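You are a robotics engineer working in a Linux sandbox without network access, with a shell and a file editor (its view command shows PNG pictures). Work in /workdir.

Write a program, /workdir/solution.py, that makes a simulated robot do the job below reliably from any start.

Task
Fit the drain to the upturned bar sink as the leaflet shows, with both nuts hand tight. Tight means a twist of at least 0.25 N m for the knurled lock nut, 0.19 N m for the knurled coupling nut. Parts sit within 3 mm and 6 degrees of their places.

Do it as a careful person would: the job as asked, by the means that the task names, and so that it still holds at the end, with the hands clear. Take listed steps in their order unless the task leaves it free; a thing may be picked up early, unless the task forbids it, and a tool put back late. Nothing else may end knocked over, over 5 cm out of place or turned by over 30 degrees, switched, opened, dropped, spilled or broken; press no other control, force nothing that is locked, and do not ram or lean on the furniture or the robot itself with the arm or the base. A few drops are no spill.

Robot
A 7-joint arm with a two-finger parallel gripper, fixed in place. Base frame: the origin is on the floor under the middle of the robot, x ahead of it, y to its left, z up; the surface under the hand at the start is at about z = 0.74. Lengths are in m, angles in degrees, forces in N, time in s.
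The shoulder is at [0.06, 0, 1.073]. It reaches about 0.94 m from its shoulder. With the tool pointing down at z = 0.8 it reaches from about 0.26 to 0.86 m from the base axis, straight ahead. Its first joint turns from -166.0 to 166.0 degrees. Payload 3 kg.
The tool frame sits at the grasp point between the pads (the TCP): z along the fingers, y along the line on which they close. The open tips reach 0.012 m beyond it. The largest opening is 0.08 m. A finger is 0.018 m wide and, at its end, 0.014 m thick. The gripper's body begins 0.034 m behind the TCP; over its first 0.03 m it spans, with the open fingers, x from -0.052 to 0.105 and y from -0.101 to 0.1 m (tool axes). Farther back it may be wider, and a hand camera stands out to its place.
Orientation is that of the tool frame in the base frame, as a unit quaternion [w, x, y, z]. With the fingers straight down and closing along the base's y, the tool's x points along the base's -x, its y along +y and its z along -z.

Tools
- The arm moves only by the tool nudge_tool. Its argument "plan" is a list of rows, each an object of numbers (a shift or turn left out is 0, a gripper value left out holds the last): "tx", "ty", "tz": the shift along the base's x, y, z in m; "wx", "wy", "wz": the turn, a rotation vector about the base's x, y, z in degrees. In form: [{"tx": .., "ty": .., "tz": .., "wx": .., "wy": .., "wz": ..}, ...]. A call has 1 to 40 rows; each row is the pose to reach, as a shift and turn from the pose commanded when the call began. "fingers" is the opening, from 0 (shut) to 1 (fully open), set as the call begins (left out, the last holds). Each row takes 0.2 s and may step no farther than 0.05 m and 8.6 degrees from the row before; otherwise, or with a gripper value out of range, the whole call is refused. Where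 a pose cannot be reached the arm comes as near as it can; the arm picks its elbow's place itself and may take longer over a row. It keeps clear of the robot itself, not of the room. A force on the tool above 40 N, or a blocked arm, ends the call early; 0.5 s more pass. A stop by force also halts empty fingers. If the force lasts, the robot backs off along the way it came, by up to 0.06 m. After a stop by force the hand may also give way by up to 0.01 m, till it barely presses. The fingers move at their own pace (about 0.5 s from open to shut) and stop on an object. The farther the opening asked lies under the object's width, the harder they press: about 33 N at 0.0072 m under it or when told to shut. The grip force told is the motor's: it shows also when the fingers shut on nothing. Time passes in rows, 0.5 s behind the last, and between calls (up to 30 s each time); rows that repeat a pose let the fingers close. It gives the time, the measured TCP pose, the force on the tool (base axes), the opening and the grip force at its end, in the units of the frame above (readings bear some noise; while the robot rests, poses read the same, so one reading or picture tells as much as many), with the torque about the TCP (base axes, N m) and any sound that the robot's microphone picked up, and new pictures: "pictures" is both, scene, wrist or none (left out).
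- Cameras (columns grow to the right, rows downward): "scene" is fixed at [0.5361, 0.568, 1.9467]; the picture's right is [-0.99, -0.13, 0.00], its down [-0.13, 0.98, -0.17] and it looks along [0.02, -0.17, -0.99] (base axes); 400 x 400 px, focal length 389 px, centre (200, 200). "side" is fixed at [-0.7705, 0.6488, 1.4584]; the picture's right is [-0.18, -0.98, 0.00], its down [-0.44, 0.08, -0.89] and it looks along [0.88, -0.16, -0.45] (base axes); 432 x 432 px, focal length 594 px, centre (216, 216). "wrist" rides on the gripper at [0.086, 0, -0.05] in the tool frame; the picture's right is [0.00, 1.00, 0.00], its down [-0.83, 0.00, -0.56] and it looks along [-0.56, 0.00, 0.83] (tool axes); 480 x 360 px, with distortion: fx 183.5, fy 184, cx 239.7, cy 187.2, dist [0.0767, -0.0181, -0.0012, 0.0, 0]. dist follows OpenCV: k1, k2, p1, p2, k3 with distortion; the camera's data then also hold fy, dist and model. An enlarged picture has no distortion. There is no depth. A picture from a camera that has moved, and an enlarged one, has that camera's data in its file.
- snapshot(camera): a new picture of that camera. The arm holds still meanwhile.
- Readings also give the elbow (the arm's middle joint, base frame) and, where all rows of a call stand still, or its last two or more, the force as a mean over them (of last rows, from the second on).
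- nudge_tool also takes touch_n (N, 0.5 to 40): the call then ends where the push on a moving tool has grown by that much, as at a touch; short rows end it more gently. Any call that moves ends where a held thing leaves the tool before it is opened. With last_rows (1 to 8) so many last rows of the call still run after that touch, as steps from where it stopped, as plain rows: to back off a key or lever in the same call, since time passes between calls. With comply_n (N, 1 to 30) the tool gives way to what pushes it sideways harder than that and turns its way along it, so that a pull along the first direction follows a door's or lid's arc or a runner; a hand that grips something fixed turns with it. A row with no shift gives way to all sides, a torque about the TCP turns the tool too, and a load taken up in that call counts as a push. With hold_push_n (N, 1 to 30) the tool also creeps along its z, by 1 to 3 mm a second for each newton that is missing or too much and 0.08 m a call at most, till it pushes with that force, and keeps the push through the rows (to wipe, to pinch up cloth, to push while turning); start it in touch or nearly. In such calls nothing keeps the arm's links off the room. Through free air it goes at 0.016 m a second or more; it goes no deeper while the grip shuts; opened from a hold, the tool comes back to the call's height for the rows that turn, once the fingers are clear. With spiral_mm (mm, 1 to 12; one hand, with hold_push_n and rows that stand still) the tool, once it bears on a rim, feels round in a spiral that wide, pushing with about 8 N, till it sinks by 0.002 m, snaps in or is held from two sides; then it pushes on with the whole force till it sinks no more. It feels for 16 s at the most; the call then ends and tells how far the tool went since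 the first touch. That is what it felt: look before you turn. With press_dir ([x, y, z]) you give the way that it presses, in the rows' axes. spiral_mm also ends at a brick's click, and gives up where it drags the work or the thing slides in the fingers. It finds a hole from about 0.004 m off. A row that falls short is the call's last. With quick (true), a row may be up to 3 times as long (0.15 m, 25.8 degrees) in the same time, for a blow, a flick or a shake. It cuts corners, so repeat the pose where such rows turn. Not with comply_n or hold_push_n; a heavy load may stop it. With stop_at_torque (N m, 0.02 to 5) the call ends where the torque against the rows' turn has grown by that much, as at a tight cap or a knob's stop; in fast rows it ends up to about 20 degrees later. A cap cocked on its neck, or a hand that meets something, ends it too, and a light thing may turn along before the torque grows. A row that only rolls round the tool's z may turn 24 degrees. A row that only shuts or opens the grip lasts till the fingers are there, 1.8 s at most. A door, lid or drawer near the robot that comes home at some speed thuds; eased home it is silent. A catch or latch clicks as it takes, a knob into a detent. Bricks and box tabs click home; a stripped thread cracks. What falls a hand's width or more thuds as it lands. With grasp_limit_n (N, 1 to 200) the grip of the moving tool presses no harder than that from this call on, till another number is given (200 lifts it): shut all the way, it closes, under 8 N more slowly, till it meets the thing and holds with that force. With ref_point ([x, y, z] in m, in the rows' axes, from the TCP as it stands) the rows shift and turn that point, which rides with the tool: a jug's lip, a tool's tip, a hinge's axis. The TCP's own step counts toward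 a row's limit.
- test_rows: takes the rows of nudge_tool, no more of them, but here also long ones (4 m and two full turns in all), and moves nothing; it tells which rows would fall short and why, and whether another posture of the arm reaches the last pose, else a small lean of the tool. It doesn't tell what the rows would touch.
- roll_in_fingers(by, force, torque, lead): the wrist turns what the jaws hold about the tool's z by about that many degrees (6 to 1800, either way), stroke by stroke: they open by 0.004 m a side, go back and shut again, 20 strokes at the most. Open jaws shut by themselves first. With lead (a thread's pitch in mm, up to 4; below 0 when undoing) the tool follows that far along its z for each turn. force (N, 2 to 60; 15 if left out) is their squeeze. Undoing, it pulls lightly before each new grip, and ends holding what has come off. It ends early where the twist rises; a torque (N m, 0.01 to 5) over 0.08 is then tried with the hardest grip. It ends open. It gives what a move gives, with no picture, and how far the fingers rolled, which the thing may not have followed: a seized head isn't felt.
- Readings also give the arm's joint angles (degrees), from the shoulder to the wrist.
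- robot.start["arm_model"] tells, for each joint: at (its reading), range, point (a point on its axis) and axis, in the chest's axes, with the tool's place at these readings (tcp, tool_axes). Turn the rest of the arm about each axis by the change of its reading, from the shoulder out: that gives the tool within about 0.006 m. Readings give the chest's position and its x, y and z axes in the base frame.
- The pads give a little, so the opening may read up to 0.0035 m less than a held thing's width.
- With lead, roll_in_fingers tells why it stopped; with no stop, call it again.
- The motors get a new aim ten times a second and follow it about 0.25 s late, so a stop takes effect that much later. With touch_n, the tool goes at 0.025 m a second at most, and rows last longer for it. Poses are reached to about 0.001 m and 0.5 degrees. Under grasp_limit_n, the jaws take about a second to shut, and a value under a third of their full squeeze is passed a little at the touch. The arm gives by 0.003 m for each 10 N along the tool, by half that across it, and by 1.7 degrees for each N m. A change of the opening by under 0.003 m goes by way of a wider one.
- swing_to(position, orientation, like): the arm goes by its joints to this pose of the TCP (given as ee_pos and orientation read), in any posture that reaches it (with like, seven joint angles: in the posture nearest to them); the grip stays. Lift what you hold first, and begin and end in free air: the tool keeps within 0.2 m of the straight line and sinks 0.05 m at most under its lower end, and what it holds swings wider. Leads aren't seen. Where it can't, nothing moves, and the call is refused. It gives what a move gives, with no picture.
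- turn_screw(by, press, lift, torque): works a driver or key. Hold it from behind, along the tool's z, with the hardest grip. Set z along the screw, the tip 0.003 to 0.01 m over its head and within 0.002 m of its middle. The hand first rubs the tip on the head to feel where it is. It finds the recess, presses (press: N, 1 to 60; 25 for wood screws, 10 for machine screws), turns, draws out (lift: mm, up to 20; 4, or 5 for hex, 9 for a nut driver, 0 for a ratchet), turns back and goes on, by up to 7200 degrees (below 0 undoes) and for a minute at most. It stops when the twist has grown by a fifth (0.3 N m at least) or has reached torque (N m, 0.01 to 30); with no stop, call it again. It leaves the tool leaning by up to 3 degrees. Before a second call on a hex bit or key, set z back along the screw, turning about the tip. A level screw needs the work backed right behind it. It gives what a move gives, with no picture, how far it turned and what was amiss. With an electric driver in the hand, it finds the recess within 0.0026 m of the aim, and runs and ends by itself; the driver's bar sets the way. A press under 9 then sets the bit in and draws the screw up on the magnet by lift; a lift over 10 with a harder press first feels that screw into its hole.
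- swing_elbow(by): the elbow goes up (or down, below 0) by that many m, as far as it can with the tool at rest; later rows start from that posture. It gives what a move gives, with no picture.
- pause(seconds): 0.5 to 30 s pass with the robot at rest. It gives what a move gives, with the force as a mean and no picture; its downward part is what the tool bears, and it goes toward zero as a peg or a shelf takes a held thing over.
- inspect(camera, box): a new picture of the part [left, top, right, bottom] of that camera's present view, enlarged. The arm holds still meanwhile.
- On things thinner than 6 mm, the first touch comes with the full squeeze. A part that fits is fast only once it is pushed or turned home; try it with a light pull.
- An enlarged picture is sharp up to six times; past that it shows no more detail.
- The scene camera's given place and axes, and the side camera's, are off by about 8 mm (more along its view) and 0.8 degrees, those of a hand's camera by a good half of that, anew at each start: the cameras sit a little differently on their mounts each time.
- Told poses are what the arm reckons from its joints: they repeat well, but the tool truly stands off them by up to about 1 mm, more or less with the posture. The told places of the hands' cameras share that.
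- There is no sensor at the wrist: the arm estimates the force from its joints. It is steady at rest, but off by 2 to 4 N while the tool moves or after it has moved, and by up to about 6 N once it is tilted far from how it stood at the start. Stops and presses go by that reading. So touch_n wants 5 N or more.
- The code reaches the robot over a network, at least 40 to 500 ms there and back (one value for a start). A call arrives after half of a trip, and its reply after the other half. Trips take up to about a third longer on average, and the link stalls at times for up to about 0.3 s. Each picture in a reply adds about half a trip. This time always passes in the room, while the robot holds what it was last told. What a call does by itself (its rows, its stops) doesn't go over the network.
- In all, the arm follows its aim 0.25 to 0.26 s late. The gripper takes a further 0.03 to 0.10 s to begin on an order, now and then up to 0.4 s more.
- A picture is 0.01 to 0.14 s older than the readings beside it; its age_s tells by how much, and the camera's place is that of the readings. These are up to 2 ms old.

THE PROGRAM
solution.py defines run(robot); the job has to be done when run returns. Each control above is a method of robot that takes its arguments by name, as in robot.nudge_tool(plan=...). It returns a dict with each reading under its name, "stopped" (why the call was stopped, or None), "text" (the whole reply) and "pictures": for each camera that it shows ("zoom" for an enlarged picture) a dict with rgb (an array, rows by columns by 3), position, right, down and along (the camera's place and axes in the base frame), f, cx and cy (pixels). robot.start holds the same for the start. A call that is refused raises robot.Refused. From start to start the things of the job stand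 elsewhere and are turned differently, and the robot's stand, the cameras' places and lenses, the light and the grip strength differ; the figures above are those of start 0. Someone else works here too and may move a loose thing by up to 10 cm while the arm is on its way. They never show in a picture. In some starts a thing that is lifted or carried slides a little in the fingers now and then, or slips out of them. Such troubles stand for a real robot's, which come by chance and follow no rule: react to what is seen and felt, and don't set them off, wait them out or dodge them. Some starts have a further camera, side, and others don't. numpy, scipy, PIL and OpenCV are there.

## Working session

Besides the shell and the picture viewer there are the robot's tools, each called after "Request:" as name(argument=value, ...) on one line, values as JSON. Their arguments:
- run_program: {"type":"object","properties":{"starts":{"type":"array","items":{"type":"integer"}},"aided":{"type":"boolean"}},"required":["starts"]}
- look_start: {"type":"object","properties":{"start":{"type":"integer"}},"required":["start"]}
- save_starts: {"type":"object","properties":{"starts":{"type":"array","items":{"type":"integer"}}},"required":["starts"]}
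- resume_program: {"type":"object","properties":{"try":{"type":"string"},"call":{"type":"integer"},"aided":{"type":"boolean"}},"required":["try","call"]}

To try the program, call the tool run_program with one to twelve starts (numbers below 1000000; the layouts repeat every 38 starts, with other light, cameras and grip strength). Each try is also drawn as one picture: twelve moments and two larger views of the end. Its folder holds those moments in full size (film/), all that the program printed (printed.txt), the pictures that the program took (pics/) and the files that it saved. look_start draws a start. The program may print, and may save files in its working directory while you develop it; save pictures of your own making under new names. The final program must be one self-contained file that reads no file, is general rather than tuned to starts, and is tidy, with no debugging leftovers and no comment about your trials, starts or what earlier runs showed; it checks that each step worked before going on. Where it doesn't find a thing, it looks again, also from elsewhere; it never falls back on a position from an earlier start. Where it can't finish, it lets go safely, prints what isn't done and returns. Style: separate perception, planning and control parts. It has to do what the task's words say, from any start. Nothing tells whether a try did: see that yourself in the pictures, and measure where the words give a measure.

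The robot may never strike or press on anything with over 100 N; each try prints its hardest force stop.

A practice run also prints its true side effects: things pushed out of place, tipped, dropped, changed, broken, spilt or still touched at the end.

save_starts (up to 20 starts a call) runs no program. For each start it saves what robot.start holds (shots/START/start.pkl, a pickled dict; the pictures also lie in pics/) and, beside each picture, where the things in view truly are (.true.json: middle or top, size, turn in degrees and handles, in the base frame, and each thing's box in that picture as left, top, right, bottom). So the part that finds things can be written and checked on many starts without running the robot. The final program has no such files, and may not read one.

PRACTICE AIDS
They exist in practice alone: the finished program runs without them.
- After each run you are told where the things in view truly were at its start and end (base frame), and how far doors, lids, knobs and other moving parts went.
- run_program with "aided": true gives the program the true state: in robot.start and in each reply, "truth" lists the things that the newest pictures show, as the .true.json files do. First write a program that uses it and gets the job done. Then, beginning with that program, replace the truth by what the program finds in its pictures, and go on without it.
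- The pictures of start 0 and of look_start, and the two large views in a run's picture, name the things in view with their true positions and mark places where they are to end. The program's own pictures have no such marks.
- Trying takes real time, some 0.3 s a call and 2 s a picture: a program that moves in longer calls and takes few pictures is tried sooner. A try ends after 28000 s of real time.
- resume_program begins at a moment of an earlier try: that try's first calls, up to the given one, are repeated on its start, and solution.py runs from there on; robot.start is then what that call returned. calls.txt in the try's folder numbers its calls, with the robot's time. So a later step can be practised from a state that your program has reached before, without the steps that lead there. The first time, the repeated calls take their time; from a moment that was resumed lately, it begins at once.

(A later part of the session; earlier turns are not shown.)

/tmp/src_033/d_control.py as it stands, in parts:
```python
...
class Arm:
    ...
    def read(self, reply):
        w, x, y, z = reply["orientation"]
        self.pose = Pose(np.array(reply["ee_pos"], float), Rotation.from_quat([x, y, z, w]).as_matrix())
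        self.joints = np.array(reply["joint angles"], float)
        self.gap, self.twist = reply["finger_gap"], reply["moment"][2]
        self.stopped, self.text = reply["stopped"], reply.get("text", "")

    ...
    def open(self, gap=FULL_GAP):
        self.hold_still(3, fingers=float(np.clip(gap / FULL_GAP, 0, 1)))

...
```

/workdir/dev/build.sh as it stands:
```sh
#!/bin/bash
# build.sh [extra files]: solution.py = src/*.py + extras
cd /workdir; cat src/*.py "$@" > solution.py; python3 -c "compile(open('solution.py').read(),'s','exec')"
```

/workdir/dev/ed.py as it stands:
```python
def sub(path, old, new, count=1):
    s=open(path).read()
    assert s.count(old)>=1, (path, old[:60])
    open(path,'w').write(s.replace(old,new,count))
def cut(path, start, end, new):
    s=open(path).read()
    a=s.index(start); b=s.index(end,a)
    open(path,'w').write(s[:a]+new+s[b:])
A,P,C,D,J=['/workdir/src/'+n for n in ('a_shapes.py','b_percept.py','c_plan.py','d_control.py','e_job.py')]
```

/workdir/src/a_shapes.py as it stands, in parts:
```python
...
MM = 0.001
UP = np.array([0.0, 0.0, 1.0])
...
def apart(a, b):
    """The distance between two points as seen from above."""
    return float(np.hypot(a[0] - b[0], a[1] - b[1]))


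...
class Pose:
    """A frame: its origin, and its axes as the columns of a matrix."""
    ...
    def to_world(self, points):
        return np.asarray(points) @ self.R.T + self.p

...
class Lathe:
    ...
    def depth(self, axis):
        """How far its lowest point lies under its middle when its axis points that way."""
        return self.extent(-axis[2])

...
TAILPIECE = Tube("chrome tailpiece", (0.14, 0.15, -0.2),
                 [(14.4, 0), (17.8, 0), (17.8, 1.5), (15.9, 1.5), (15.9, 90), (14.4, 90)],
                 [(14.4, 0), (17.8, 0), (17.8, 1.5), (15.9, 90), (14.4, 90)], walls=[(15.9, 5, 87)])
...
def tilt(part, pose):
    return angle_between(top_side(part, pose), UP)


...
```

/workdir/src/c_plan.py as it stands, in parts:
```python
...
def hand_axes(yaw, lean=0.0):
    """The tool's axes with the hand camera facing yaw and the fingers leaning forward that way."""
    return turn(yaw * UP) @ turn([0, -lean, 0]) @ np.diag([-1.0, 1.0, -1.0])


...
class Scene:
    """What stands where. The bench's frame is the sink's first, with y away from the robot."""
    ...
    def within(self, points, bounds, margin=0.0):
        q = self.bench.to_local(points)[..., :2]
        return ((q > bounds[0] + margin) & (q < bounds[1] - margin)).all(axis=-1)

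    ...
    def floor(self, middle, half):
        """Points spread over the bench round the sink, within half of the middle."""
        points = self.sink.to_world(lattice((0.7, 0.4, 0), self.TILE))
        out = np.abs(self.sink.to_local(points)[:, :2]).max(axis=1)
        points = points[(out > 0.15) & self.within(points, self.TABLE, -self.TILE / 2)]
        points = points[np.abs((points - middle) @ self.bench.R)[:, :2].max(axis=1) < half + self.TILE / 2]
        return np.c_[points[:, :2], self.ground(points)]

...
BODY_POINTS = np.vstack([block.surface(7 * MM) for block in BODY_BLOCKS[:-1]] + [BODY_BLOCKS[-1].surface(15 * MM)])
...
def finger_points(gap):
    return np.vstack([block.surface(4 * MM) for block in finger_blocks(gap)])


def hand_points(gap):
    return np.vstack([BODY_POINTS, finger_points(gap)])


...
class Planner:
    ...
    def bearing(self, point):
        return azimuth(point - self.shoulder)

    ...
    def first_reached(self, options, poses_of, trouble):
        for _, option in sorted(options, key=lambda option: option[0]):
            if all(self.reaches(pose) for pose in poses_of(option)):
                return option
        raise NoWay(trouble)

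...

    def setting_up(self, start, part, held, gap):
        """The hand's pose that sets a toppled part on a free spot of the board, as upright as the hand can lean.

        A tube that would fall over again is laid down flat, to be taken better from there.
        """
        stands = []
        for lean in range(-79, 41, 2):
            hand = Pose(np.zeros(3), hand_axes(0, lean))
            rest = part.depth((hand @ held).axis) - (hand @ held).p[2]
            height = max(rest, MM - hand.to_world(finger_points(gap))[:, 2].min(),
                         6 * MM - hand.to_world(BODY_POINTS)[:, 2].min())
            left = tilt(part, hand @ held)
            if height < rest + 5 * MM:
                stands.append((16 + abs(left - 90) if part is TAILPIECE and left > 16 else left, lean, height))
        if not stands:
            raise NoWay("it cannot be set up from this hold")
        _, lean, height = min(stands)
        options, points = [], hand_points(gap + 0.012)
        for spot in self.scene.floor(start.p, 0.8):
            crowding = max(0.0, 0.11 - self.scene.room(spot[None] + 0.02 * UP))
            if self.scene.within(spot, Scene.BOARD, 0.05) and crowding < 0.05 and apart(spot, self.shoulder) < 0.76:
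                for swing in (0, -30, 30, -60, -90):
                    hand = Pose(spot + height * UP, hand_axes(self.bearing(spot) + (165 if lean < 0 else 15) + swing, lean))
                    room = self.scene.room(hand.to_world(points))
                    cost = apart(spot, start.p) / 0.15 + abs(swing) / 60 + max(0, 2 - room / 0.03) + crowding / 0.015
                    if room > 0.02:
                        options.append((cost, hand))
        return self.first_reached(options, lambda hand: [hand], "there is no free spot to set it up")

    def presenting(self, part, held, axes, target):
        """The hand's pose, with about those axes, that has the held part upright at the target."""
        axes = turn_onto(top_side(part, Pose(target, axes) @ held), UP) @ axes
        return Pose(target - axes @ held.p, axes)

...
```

Request:
run_program(starts=[4,18], aided=true)

```text
start 4: the program crashed; ended at 115 s after 58 calls; force stops 0; side effects: dr washer is still touched; picture: runs/036_start4/film.png
truly, at the start (base frame, m): rubber gasket middle [0.237, 0.548, 0.759], turned -45.0 degrees; fibre friction ring middle [0.173, 0.64, 0.758], turned -45.0 degrees; pressure ring middle [0.237, 0.739, 0.753], turned -37.0 degrees; flanged washer middle [0.716, 0.189, 0.758], turned -96.0 degrees; chrome tailpiece middle [0.671, 0.317, 0.794], turned 90.0 degrees; knurled lock nut middle [0.181, 0.492, 0.755], turned -130.0 degrees; knurled coupling nut middle [0.68, 0.126, 0.757], turned -16.0 degrees; bar sink middle [0.463, 0.421, 0.828], turned -45.0 degrees
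truly, at the end (base frame, m): rubber gasket middle [0.237, 0.548, 0.759], turned -45.0 degrees; fibre friction ring middle [0.173, 0.64, 0.758], turned -45.0 degrees; pressure ring middle [0.237, 0.739, 0.753], turned -37.0 degrees; flanged washer middle [0.716, 0.188, 0.786], turned -97.0 degrees; chrome tailpiece middle [0.671, 0.317, 0.794], turned 90.0 degrees; knurled lock nut middle [0.181, 0.492, 0.755], turned -130.0 degrees; knurled coupling nut middle [0.68, 0.126, 0.757], turned -16.0 degrees; push-fit end stop middle [0.675, 0.18, 0.611], turned -45.0 degrees; push-fit end stop middle [0.626, 0.23, 0.611], turned -45.0 degrees; push-fit end stop middle [0.576, 0.279, 0.611], turned -45.0 degrees; cabinet leg middle [0.661, 0.209, 0.529], turned -45.0 degrees; drain leaflet middle [0.834, 0.476, 0.873], turned -52.0 degrees; cabinet leg middle [0.594, 0.276, 0.529], turned -45.0 degrees; bar sink middle [0.463, 0.421, 0.828], turned -45.0 degrees; drain job board middle [0.456, 0.414, 0.749], turned -45.0 degrees; manifold job board middle [0.495, 0.516, 0.604], turned -45.0 degrees
Traceback (most recent call last):
  File "solution.py", line 2040, in run
    try: _run(robot)
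         ~~~~^^^^^^^
  File "solution.py", line 2061, in _run
    f.set_up(part); _state['axis']=f.scene.loose[part].pose.axis; f.astray=True; f.locate(part)
    ~~~~~~~~^^^^^^
  File "solution.py", line 1679, in set_up
    self.set_down(self.planner.setting_up(self.arm.aim, part, self.held, self.arm.gap))
                  ~~~~~~~~~~~~~~~~~~~~~~~^^^^^^^^^^^^^^^^^^^^^^^^^^^^^^^^^^^^^^^^^^^^^
  File "solution.py", line 1994, in g
    t=_time.time(); r=f(self,*a,**k); log(f"  {name} {_time.time()-t:.1f}s",fmt(self,r,*a)); return r
                      ~^^^^^^^^^^^^^
  File "solution.py", line 1152, in setting_up
    return self.first_reached(options, lambda hand: [hand], "there is no free spot to set it up")
           ~~~~~~~~~~~~~~~~~~^^^^^^^^^^^^^^^^^^^^^^^^^^^^^^^^^^^^^^^^^^^^^^^^^^^^^^^^^^^^^^^^^^^^
  File "solution.py", line 1027, in first_reached
    raise NoWay(trouble)
<run_path>.NoWay: there is no free spot to set it up

start 18: the program ran to its end; ended at 463 s after 236 calls; force stops 0; side effects: none; picture: runs/036_start18/film.png
truly, at the start (base frame, m): rubber gasket middle [0.095, 0.548, 0.759], turned -45.0 degrees; fibre friction ring middle [0.032, 0.64, 0.758], turned -45.0 degrees; pressure ring middle [0.197, 0.645, 0.753], turned -60.0 degrees; flanged washer middle [0.545, 0.255, 0.758], turned -43.0 degrees; chrome tailpiece middle [0.608, 0.308, 0.794], turned 106.0 degrees; knurled lock nut middle [0.229, 0.731, 0.755], turned -25.0 degrees; knurled coupling nut middle [0.6, 0.188, 0.757], turned 62.0 degrees; bar sink middle [0.322, 0.421, 0.828], turned -45.0 degrees; drain job board middle [0.315, 0.414, 0.749], turned -45.0 degrees
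truly, at the end (base frame, m): rubber gasket middle [0.095, 0.548, 0.759], turned -45.0 degrees; fibre friction ring middle [0.032, 0.64, 0.758], turned -45.0 degrees; pressure ring middle [0.197, 0.645, 0.753], turned -60.0 degrees; flanged washer middle [0.322, 0.421, 0.908], turned 35.0 degrees; chrome tailpiece middle [0.323, 0.422, 0.954], turned 135.0 degrees; knurled lock nut middle [0.229, 0.731, 0.755], turned -25.0 degrees; knurled coupling nut middle [0.6, 0.188, 0.757], turned 62.0 degrees; bar sink middle [0.322, 0.421, 0.828], turned -45.0 degrees; drain job board middle [0.315, 0.414, 0.749], turned -45.0 degrees; copper manifold middle [0.355, 0.518, 0.644], turned -45.0 degrees; drain leaflet middle [0.714, 0.461, 0.873], turned -45.0 degrees; manifold job board middle [0.354, 0.516, 0.604], turned -45.0 degrees
[136] tilt 179.66318201549734 0
[201] tilt 179.63216239303804 0
[267] tilt 179.635615868045 0
[333] tilt 179.7789436293421 0
[355] seen 178.8783840558152
[420] end 0
```

```bash
cd /workdir && G='DROPPED\|>>>\|STUDY\|setting_up\|shoving\|  grasp\|check_hold [0-9.]*s held\|stopped in\|BOTH\|GAP'; grep -a "$G" runs/036_start18/log.txt | cut -c1-190; echo;  grep -a "$G\|SCAN" runs/036_start4/log.txt | cut -c1-190
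```

```text
  grasp 1.2s polar [547.3  27.7 775.4  30.    0.  -22. ] open 42 body 22
  grasp 1.3s polar [547.4  27.7 775.2  30.    0.  -22. ] open 42 body 22
GAP 0.0265 0
  check_hold 0.6s held [ 6.5  0.1 15.2] [22.2  0.4 52.8]
  setting_up 0.1s polar [437.7  10.6 773.2 135.   -0.   61. ] tilt 96
   [111] nudge n8 {'touch_n': 7} p[490.3  81.  772.1] F[0.9 3.5 0.7] Mz-0.47 g26.2/14.1 j3 -23 stopped in row 8: the force on the tool changed by as much as was asked; the commanded pos
  #[19, 20] STUDY 4.2s at [503.8  71.6 748.9] scale 1.7 flanged washer fit 0.66 col 1.00 p[519.8  55.3 758.4] tilt 0.3 err[-1.2 -0.7  0.4] ttilt 0
  BOTH flanged washer tilt 0: 0.82   tilt 180: 0.77  truth 0
>>> tilt 179.66318201549734 0
  grasp 1.6s polar [463.1   6.9 776.   30.    0.  -30. ] open 42 body 16
  BOTH flanged washer tilt 179: 0.73   tilt 0: 0.82  truth 0
  grasp 1.5s polar [464.1   6.9 775.6  30.    0.  -30. ] open 42 body 16
GAP 0.0262 0
  check_hold 0.6s held [10.8  0.3 14. ] [29.7  0.2 49. ]
  setting_up 0.1s polar [437.7  10.6 767.8 135.    0.   57. ] tilt 92
   [174] nudge n8 {'touch_n': 7} p[490.1  80.1 767.9] F[1.5 2.2 1.2] Mz-0.29 g26.2/14.3 j3 -35 stopped in row 8: the force on the tool changed by as much as was asked; the commanded pos
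  #[28, 29] STUDY 4.6s at [504.5  70.1 748.9] scale 1.7 flanged washer fit 0.65 col 1.00 p[524.1  57.5 758.1] tilt 0.4 err[-0.9 -0.5  0.1] ttilt 0
  BOTH flanged washer tilt 0: 0.81   tilt 180: 0.76  truth 0
>>> tilt 179.63216239303804 0
  grasp 1.8s polar [467.6   7.1 775.7  30.    0.  -30. ] open 42 body 16
  BOTH flanged washer tilt 179: 0.74   tilt 0: 0.83  truth 0
  grasp 1.6s polar [468.6   7.1 775.3  30.    0.  -30. ] open 42 body 15
GAP 0.0262 0
  check_hold 0.8s held [11.3 -0.1 13.7] [29.3  0.4 49.2]
  setting_up 0.1s polar [437.7  10.6 767.8 135.    0.   57. ] tilt 92
   [240] nudge n8 {'touch_n': 7} p[489.5  79.9 767.7] F[-0.6  3.1  0.3] Mz-0.11 g26.2/13.9 j3 -67 stopped in row 8: the force on the tool changed by as much as was asked; the commanded pos
  #[37, 38] STUDY 4.5s at [504.2  70.2 748.9] scale 1.7 flanged washer fit 0.66 col 1.00 p[522.5  54.2 758.5] tilt 0.4 err[-0.5 -0.8  0.5] ttilt 0
  BOTH flanged washer tilt 0: 0.81   tilt 180: 0.76  truth 0
>>> tilt 179.635615868045 0
  grasp 1.6s polar [465.7   6.7 776.2  30.    0.  -30. ] open 42 body 16
  BOTH flanged washer tilt 179: 0.77   tilt 0: 0.85  truth 0
  grasp 2.0s polar [466.1   6.7 775.7  30.    0.  -30. ] open 42 body 16
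GAP 0.0262 0
  check_hold 0.6s held [10.2 -0.2 13.7] [29.6  0.2 49.1]
  setting_up 0.1s polar [437.7  10.6 767.8 135.    0.   57. ] tilt 92
   [305] nudge n8 {'touch_n': 7} p[489.8  80.3 768.9] F[-0.1  2.2  0.7] Mz-0.32 g26.5/13.8 j3 -127 stopped in row 8: the force on the tool changed by as much as was asked; the commanded pos
  #[46, 47] STUDY 4.7s at [504.   70.8 748.9] scale 1.7 flanged washer fit 0.67 col 1.00 p[521.3  54.2 758.3] tilt 0.2 err[-0.7 -0.8  0.3] ttilt 0
  BOTH flanged washer tilt 0: 0.82   tilt 180: 0.77  truth 0
>>> tilt 179.7789436293421 0
  #[52, 53] STUDY 4.8s at [521.3  54.2 748.9] scale 1.7 flanged washer fit 0.67 col 1.00 p[521.3  54.2 758.3] tilt 178.9 err[-0.7 -0.8  0.3] ttilt 0
  BOTH flanged washer tilt 0: 0.82   tilt 180: 0.77  truth 0
>>> seen 178.8783840558152
  #[59, 60] STUDY 5.5s at [521.3  54.2 748.9] scale 1.7 flanged washer fit 0.67 col 1.00 p[521.3  54.1 758.4] tilt 0.1 err[-0.7 -0.9  0.4] ttilt 0
  BOTH flanged washer tilt 0: 0.82   tilt 180: 0.77  truth 0
  grasp 1.4s polar [464.5   6.7 772.9  30.    0.    0. ] open 42 body 39
  BOTH flanged washer tilt 0: 0.82   tilt 180: 0.65  truth 0
  grasp 1.4s polar [464.4   6.7 773.1  30.    0.    0. ] open 42 body 39
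  check_hold 0.9s held [-0.2  0.4 14.6] [  0.1   0.3 -57.3]
>>> end 0
  grasp 1.2s polar [627.7  29.3 817.6  30.    0.    0. ] open 46 body 12
  grasp 1.2s polar [628.3  29.3 817.3  30.    0.    0. ] open 46 body 12
  check_hold 0.7s held [ 0.   0.2 22.6] [  0.2  -0.1 -57.3]

  scan 13.4s SCAN ure ring 0.67; lock nut 0.69; ion ring 0.70; r gasket 0.76
  scan 14.8s SCAN ure ring 0.67; lock nut 0.69; ion ring 0.70; r gasket 0.76; n holder 0.58; ailpiece 0.64; ling nut 0.70; d washer 0.77
  scan 11.9s SCAN ure ring 0.67; lock nut 0.69; ion ring 0.70; r gasket 0.76; ailpiece 0.66; n holder 0.71; ling nut 0.80; d washer 0.83
  grasp 1.4s polar [682.9  16.  776.  120.    0.  -30. ] open 42 body 16
  grasp 1.3s polar [682.6  16.  776.1 120.    0.  -30. ] open 42 body 16
GAP 0.0264 0
  check_hold 0.9s held [10.6  0.7 13.9] [29.4  0.4 49.2]
    self.set_down(self.planner.setting_up(self.arm.aim, part, self.held, self.arm.gap))
  File "solution.py", line 1152, in setting_up
```

```bash
cd /workdir && grep -a "^   \[" runs/036_start18/log.txt | awk '{match($0,/\[[0-9]+\]/); t=substr($0,RSTART,RLENGTH); match($0,/p\[[^]]*\]/); p=substr($0,RSTART,RLENGTH); match($0,/j3 -?[0-9]+/); print t,$2,p,substr($0,RSTART,RLENGTH)}' | sed -n 85,200p | awk 'NR%2==0 || /swing/' | column -c 200
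```

```text
bash: column: command not found
```

```bash
cd /workdir && grep -a "^   \[" runs/036_start18/log.txt | awk '{match($0,/\[[0-9]+\]/); t=substr($0,RSTART,RLENGTH); match($0,/p\[[^]]*\]/); p=substr($0,RSTART,RLENGTH); match($0,/j3 -?[0-9]+/); print t,$2,$3,p,substr($0,RSTART,RLENGTH)}' | sed -n 50,160p | paste - - -
```

```text
[187] nudge n3 p[496.3  69.3 908.9] j3 -43	[191] nudge n17 p[502.9  78.1 908.9] j3 -38	[192] swing n0 p[503.   78.1 909. ] j3 -38
[200] nudge n17 p[503.6  54.7 938.6] j3 -49	[201] swing n0 p[503.6  54.7 938.6] j3 -49	[210] nudge n10 p[524.3  57.9 879.3] j3 -49
[215] nudge n20 p[524.   57.5 805.1] j3 -46	[218] nudge n3 p[524.2  58.5 803.9] j3 -46	[220] nudge n3 p[524.3  58.6 803.9] j3 -46
[222] nudge n7 p[524.6  58.5 775.9] j3 -44	[225] nudge n8 p[524.5  58.5 776. ] j3 -44	[227] nudge n6 p[524.2  58.4 804. ] j3 -45
[233] nudge n26 p[489.3  80.5 866.9] j3 -84	[238] nudge n20 p[489.8  80.5 788.5] j3 -70	[240] nudge n8 p[489.5  79.9 767.7] j3 -67
[241] nudge n3 p[489.5  80.  768. ] j3 -67	[244] nudge n5 p[489.   80.1 807.7] j3 -73	[250] nudge n28 p[496.2  69.5 908.8] j3 -98
[251] swing n0 p[496.2  69.6 908.8] j3 -98	[252] nudge n3 p[496.2  69.5 908.8] j3 -98	[256] nudge n17 p[503.5  78.  908.6] j3 -88
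[258] swing n0 p[503.3  77.3 908.6] j3 -93	[266] nudge n17 p[501.   52.9 939.2] j3 -121	[267] swing n0 p[501.1  52.9 939.2] j3 -121
[276] nudge n10 p[522.4  54.  879.7] j3 -105	[280] nudge n20 p[522.1  54.2 804.8] j3 -113	[284] nudge n3 p[523.   53.7 803.9] j3 -113
[286] nudge n3 p[523.   53.7 803.9] j3 -113	[288] nudge n7 p[522.8  54.  776. ] j3 -118	[290] nudge n8 p[522.8  54.  776. ] j3 -118
[292] nudge n6 p[522.4  54.3 803.8] j3 -115	[298] nudge n26 p[489.3  80.1 866.5] j3 -121	[303] nudge n20 p[490.2  80.5 787.9] j3 -127
[305] nudge n8 p[489.8  80.3 768.9] j3 -127	[307] nudge n3 p[489.8  80.3 768.9] j3 -127	[309] nudge n5 p[489.6  80.2 809.1] j3 -120
[315] nudge n28 p[496.5  69.4 908.9] j3 -90	[316] swing n0 p[496.5  69.3 908.9] j3 -82	[318] nudge n3 p[496.5  69.3 908.9] j3 -82
[322] nudge n17 p[504.8  63.5 908.5] j3 -92	[323] swing n0 p[505.7  63.6 908.8] j3 -90	[332] nudge n18 p[499.6  50.8 938.5] j3 -59
[333] swing n0 p[499.6  50.8 938.5] j3 -59	[339] nudge n4 p[513.4  53.5 909.6] j3 -62	[340] swing n0 p[513.3  53.5 909.6] j3 -62
[344] nudge n17 p[520.5  62.4 908.9] j3 -71	[345] swing n0 p[520.5  62.4 909. ] j3 -71	[354] nudge n17 p[499.9  51.5 938.6] j3 -73
[355] swing n0 p[499.7  51.8 938.5] j3 -69	[361] nudge n4 p[513.4  53.4 908.7] j3 -81	[362] swing n0 p[513.3  53.5 908.6] j3 -80
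[366] nudge n17 p[522.7  45.8 909.3] j3 -63	[367] swing n0 p[522.7  45.8 909.3] j3 -63	[376] nudge n17 p[499.8  51.8 938.5] j3 -55
[377] swing n0 p[499.8  51.8 938.5] j3 -55	[385] nudge n8 p[521.1  53.8 876.7] j3 -55	[390] nudge n20 p[521.   53.9 801.9] j3 -37
[393] nudge n3 p[521.   54.  801.9] j3 -37	[395] nudge n3 p[521.   54.  801.9] j3 -37	[397] nudge n7 p[521.4  54.2 773.1] j3 -32
[400] nudge n8 p[521.4  54.2 773.1] j3 -32	[401] nudge n6 p[521.3  54.1 802.2] j3 -38	[407] nudge n24 p[321.8 420.  942.2] j3 -30
[409] nudge n3 p[322.  419.9 936.8] j3 -30	[410] nudge n3 p[321.9 420.  936.8] j3 -30	[411] nudge n3 p[322.  420.  936.5] j3 -30
[413] nudge n8 p[322.  420.1 923.2] j3 -30	[415] nudge n3 p[321.9 420.  923.1] j3 -30	[416] nudge n3 p[322.  420.2 936.3] j3 -30
[417] nudge n3 p[321.7 420.3 952.3] j3 -29	[418] swing n0 p[321.7 420.3 952.2] j3 -29	[420] nudge n3 p[321.7 420.3 952.2] j3 -29
[424] nudge n15 p[591.9 298.7 939.1] j3 -41	[425] swing n0 p[591.6 299.  939.2] j3 -32	[433] nudge n9 p[607.1 307.2 873.4] j3 -23
[436] nudge n3 p[607.6 307.9 873.2] j3 -23	[438] nudge n3 p[607.6 307.9 873.1] j3 -23	[441] nudge n13 p[607.9 307.9 817.4] j3 -20
[444] nudge n8 p[607.8 307.8 817.4] j3 -20	[446] nudge n12 p[607.5 307.6 873.3] j3 -22	[451] nudge n20 p[321.8 420.3 995.3] j3 -10
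[453] nudge n3 p[321.8 420.5 990.3] j3 -10	[454] nudge n3 p[321.9 420.5 990.5] j3 -10	[455] nudge n3 p[322.1 421.  990.7] j3 -10
[457] nudge n8 p[322.6 421.3 977.3] j3 -9	[459] nudge n3 p[322.6 421.4 977.3] j3 -9	[460] nudge n3 p[322.  421.2 989.8] j3 -9
[462] nudge n4 p[ 321.8  420.3 1033.9] j3 -9	[463] nudge n3 p[ 321.8  420.3 1033.8] j3 -9	
```

```bash
cd /workdir && cat > /tmp/e6.py <<'E'
exec(open('/workdir/dev/ed.py').read())
cut(C,'''    def setting_up(''','''    def presenting(''','''    def stands(self, part, held, gap):
        """The leans and heights at which the hand can set the held part on the ground, the most upright first.

        A tube that would fall over again is rather laid down flat, to be taken better from there.
        """
        stands = []
        for lean in range(-79, 41, 2):
            hand = Pose(np.zeros(3), hand_axes(0, lean))
            rest, left = part.depth((hand @ held).axis) - (hand @ held).p[2], tilt(part, hand @ held)
            height = max(rest, MM - hand.to_world(finger_points(gap))[:, 2].min(),
                         6 * MM - hand.to_world(BODY_POINTS)[:, 2].min())
            if height < rest + 5 * MM:
                stands.append((16 + abs(left - 90) if part is TAILPIECE and left > 16 else left, lean, height))
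        return [stand[1:] for stand in sorted(stands)]

    def setting_up(self, start, part, held, gap):
        """The hand's pose that sets a toppled part on a free spot of the board, as upright as the hand can lean."""
        scene, points, options = self.scene, hand_points(gap + 0.012), []
        stands = list(enumerate(self.stands(part, held, gap)[:18:3]))
        for spot in scene.floor(start.p, 0.8):
            crowding, radius = max(0.0, 0.11 - scene.room(spot[None] + 0.02 * UP)), apart(spot, self.shoulder)
            if not scene.within(spot, Scene.BOARD, 0.05) or crowding > 0.05 or radius > 0.76:
                continue
            for (rank, (lean, height)), swing in itertools.product(stands, (0, -30, 30, -60, -90)):
                hand = Pose(spot + height * UP, hand_axes(self.bearing(spot) + (165 if lean < 0 else 15) + swing, lean))
                room = scene.room(hand.to_world(points))
                if room > 0.02:
                    options.append((10 * rank + apart(spot, start.p) / 0.15 + abs(swing) / 60 + max(0, 2 - room / 0.03)
                                    + crowding / 0.015 + max(0.0, 0.58 - radius) / 0.04, hand))
        return self.first_reached(options, lambda hand: [hand], "there is no free spot to set it up")

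''')
E
python3 /tmp/e6.py; cd dev; time python3 t12.py 3,4,18 2,4,5,6 | grep -- "->\|THEN" | cut -c1-120; cd ..; bash dev/build.sh dev/dbg.py
```

```text
 4 ssure ring  90 board [144. -59.] r0.54 a11 spin 115 lean 30 b7 -> tilt 15
18 ssure ring  90 board [-289.  -19.] r0.61 a138 spin 7 lean 30 b7 -> tilt 15
 3 ged washer 180 top   [-84. -27.] r0.47 a-169 spin -15 lean 30 b22 -> tilt 91
 3 ged washer 180 board [-140. -217.] r0.31 a148 spin 30 lean 30 b7 -> tilt 91
 3 ged washer  66 top   [-76.  -6.] r0.48 a79 spin 146 lean -8 b5 -> tilt 21
 3 ged washer  66 board [-164.   77.] r0.59 a97 spin 2 lean -54 b8 -> tilt 11
 3 ged washer 114 top   [ 30. -64.] r0.42 a41 spin 146 lean -8 b5 -> tilt 64
 3 ged washer 114 board [209.  77.] r0.59 a-41 spin 68 lean 22 b12 -> tilt 35
 4 ged washer 180 top   [67. 59.] r0.64 a-155 spin 75 lean 30 b30 -> tilt 91
 4 ged washer 180 board [-292.  -27.] r0.63 a163 spin 30 lean 22 b22 -> tilt 97
 4 ged washer 114 top   [-78. -33.] r0.56 a-132 spin 129 lean -62 b15 -> tilt 27
 4 ged washer 114 board [ 179. -128.] r0.48 a-52 spin 58 lean 30 b6 -> tilt 27
18 ged washer 180 top   [-5. 66.] r0.56 a-20 spin 135 lean 30 b32 -> tilt 91
18 ged washer 180 board [-215.  202.] r0.76 a-152 spin 60 lean 22 b22 -> tilt 97
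18 ged washer  66 top   [53. -6.] r0.48 a132 spin -133 lean -0 b8 -> tilt 15
18 ged washer  66 board [ 195. -205.] r0.29 a164 spin 91 lean -30 b16 -> tilt 11
18 ged washer 114 top   [-79.  77.] r0.59 a-85 spin -13 lean 22 b12 -> tilt 35
18 ged washer 114 board [177.  24.] r0.51 a-40 spin -123 lean -54 b8 -> tilt 35
 3  tailpiece  91 top   [  8. -72.] r0.41 a-148 spin -61 lean 8 b16 -> tilt 4
 3  tailpiece  91 board [260.   7.] r0.55 a177 spin -68 lean 8 b13 -> tilt 4
 3  tailpiece  91 top   [-34. -39.] r0.45 a-10 spin 71 lean 8 b5 -> tilt 90
 3  tailpiece  91 board [-222. -156.] r0.40 a-41 spin 14 lean 8 b16 -> tilt 4
 3  tailpiece  91 top   [54. -4.] r0.48 a100 spin 208 lean -8 b13 -> tilt 90
 3  tailpiece  91 top   [-55. -71.] r0.42 a-18 spin -126 lean -54 b7 -> tilt 12
 3  tailpiece  91 board [ 108. -187.] r0.31 a-131 spin 155 lean -38 b8 -> tilt 14
 4  tailpiece  91 top   [-50.  34.] r0.62 a-85 spin -1 lean 8 b15 -> tilt 90
 4  tailpiece  91 top   [-83.  12.] r0.60 a-10 spin 73 lean -8 b6 -> tilt 90
 4  tailpiece  91 board [198. -59.] r0.56 a-87 spin 216 lean -54 b7 -> tilt 12
 4  tailpiece  91 top   [ 81. -33.] r0.55 a42 spin 140 lean 8 b16 -> tilt 4
 4  tailpiece  91 board [-256.   45.] r0.68 a-33 spin 35 lean 8 b16 -> tilt 4
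 4  tailpiece  91 top   [67. 47.] r0.63 a-44 spin 52 lean 22 b11 -> tilt 0
18  tailpiece  91 top   [ 43. -49.] r0.44 a79 spin 159 lean 8 b15 -> tilt 90
18  tailpiece  91 board [ -87. -165.] r0.37 a-132 spin -78 lean 8 b16 -> tilt 4
18  tailpiece  91 top   [31. 53.] r0.54 a-23 spin 61 lean 30 b10 -> tilt 0
18  tailpiece  91 board [266. -89.] r0.42 a-40 spin 74 lean 8 b16 -> tilt 4
18  tailpiece  91 top   [46. 44.] r0.53 a173 spin -93 lean -0 b7 -> tilt 90
18  tailpiece  91 board [273. -38.] r0.47 a-111 spin -2 lean 8 b16 -> tilt 4
18  tailpiece  91 top   [-24. -53.] r0.45 a139 spin 201 lean 8 b6 -> tilt 90
18  tailpiece  91 board [-291.   83.] r0.70 a72 spin 128 lean 8 b16 -> tilt 4
 3 upling nut 180 top   [-82. -83.] r0.41 a-52 spin -15 lean 30 b24 -> tilt 87
 3 upling nut 180 board [-163.  196.] r0.70 a159 spin 135 lean 22 b13 -> tilt 93
 3 upling nut  90 board [-234.    6.] r0.55 a105 spin -12 lean -54 b13 -> tilt 11
 4 upling nut 180 top   [68. 26.] r0.61 a134 spin 75 lean 30 b24 -> tilt 87
 4 upling nut 180 board [ 130. -172.] r0.43 a101 spin 30 lean 22 b22 -> tilt 93
 4 upling nut  90 board [-268.  161.] r0.80 a-178 spin -108 lean -0 b10 -> tilt 31
18 upling nut 180 top   [-69. -57.] r0.46 a-149 spin -15 lean 30 b24 -> tilt 87
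18 upling nut 180 board [-212.  -64.] r0.53 a31 spin -75 lean 22 b13 -> tilt 93
18 upling nut  90 board [-275. -155.] r0.51 a-17 spin 23 lean 22 b9 -> tilt 13
real	1m51.501s
user	3m28.089s
sys	0m0.201s
```

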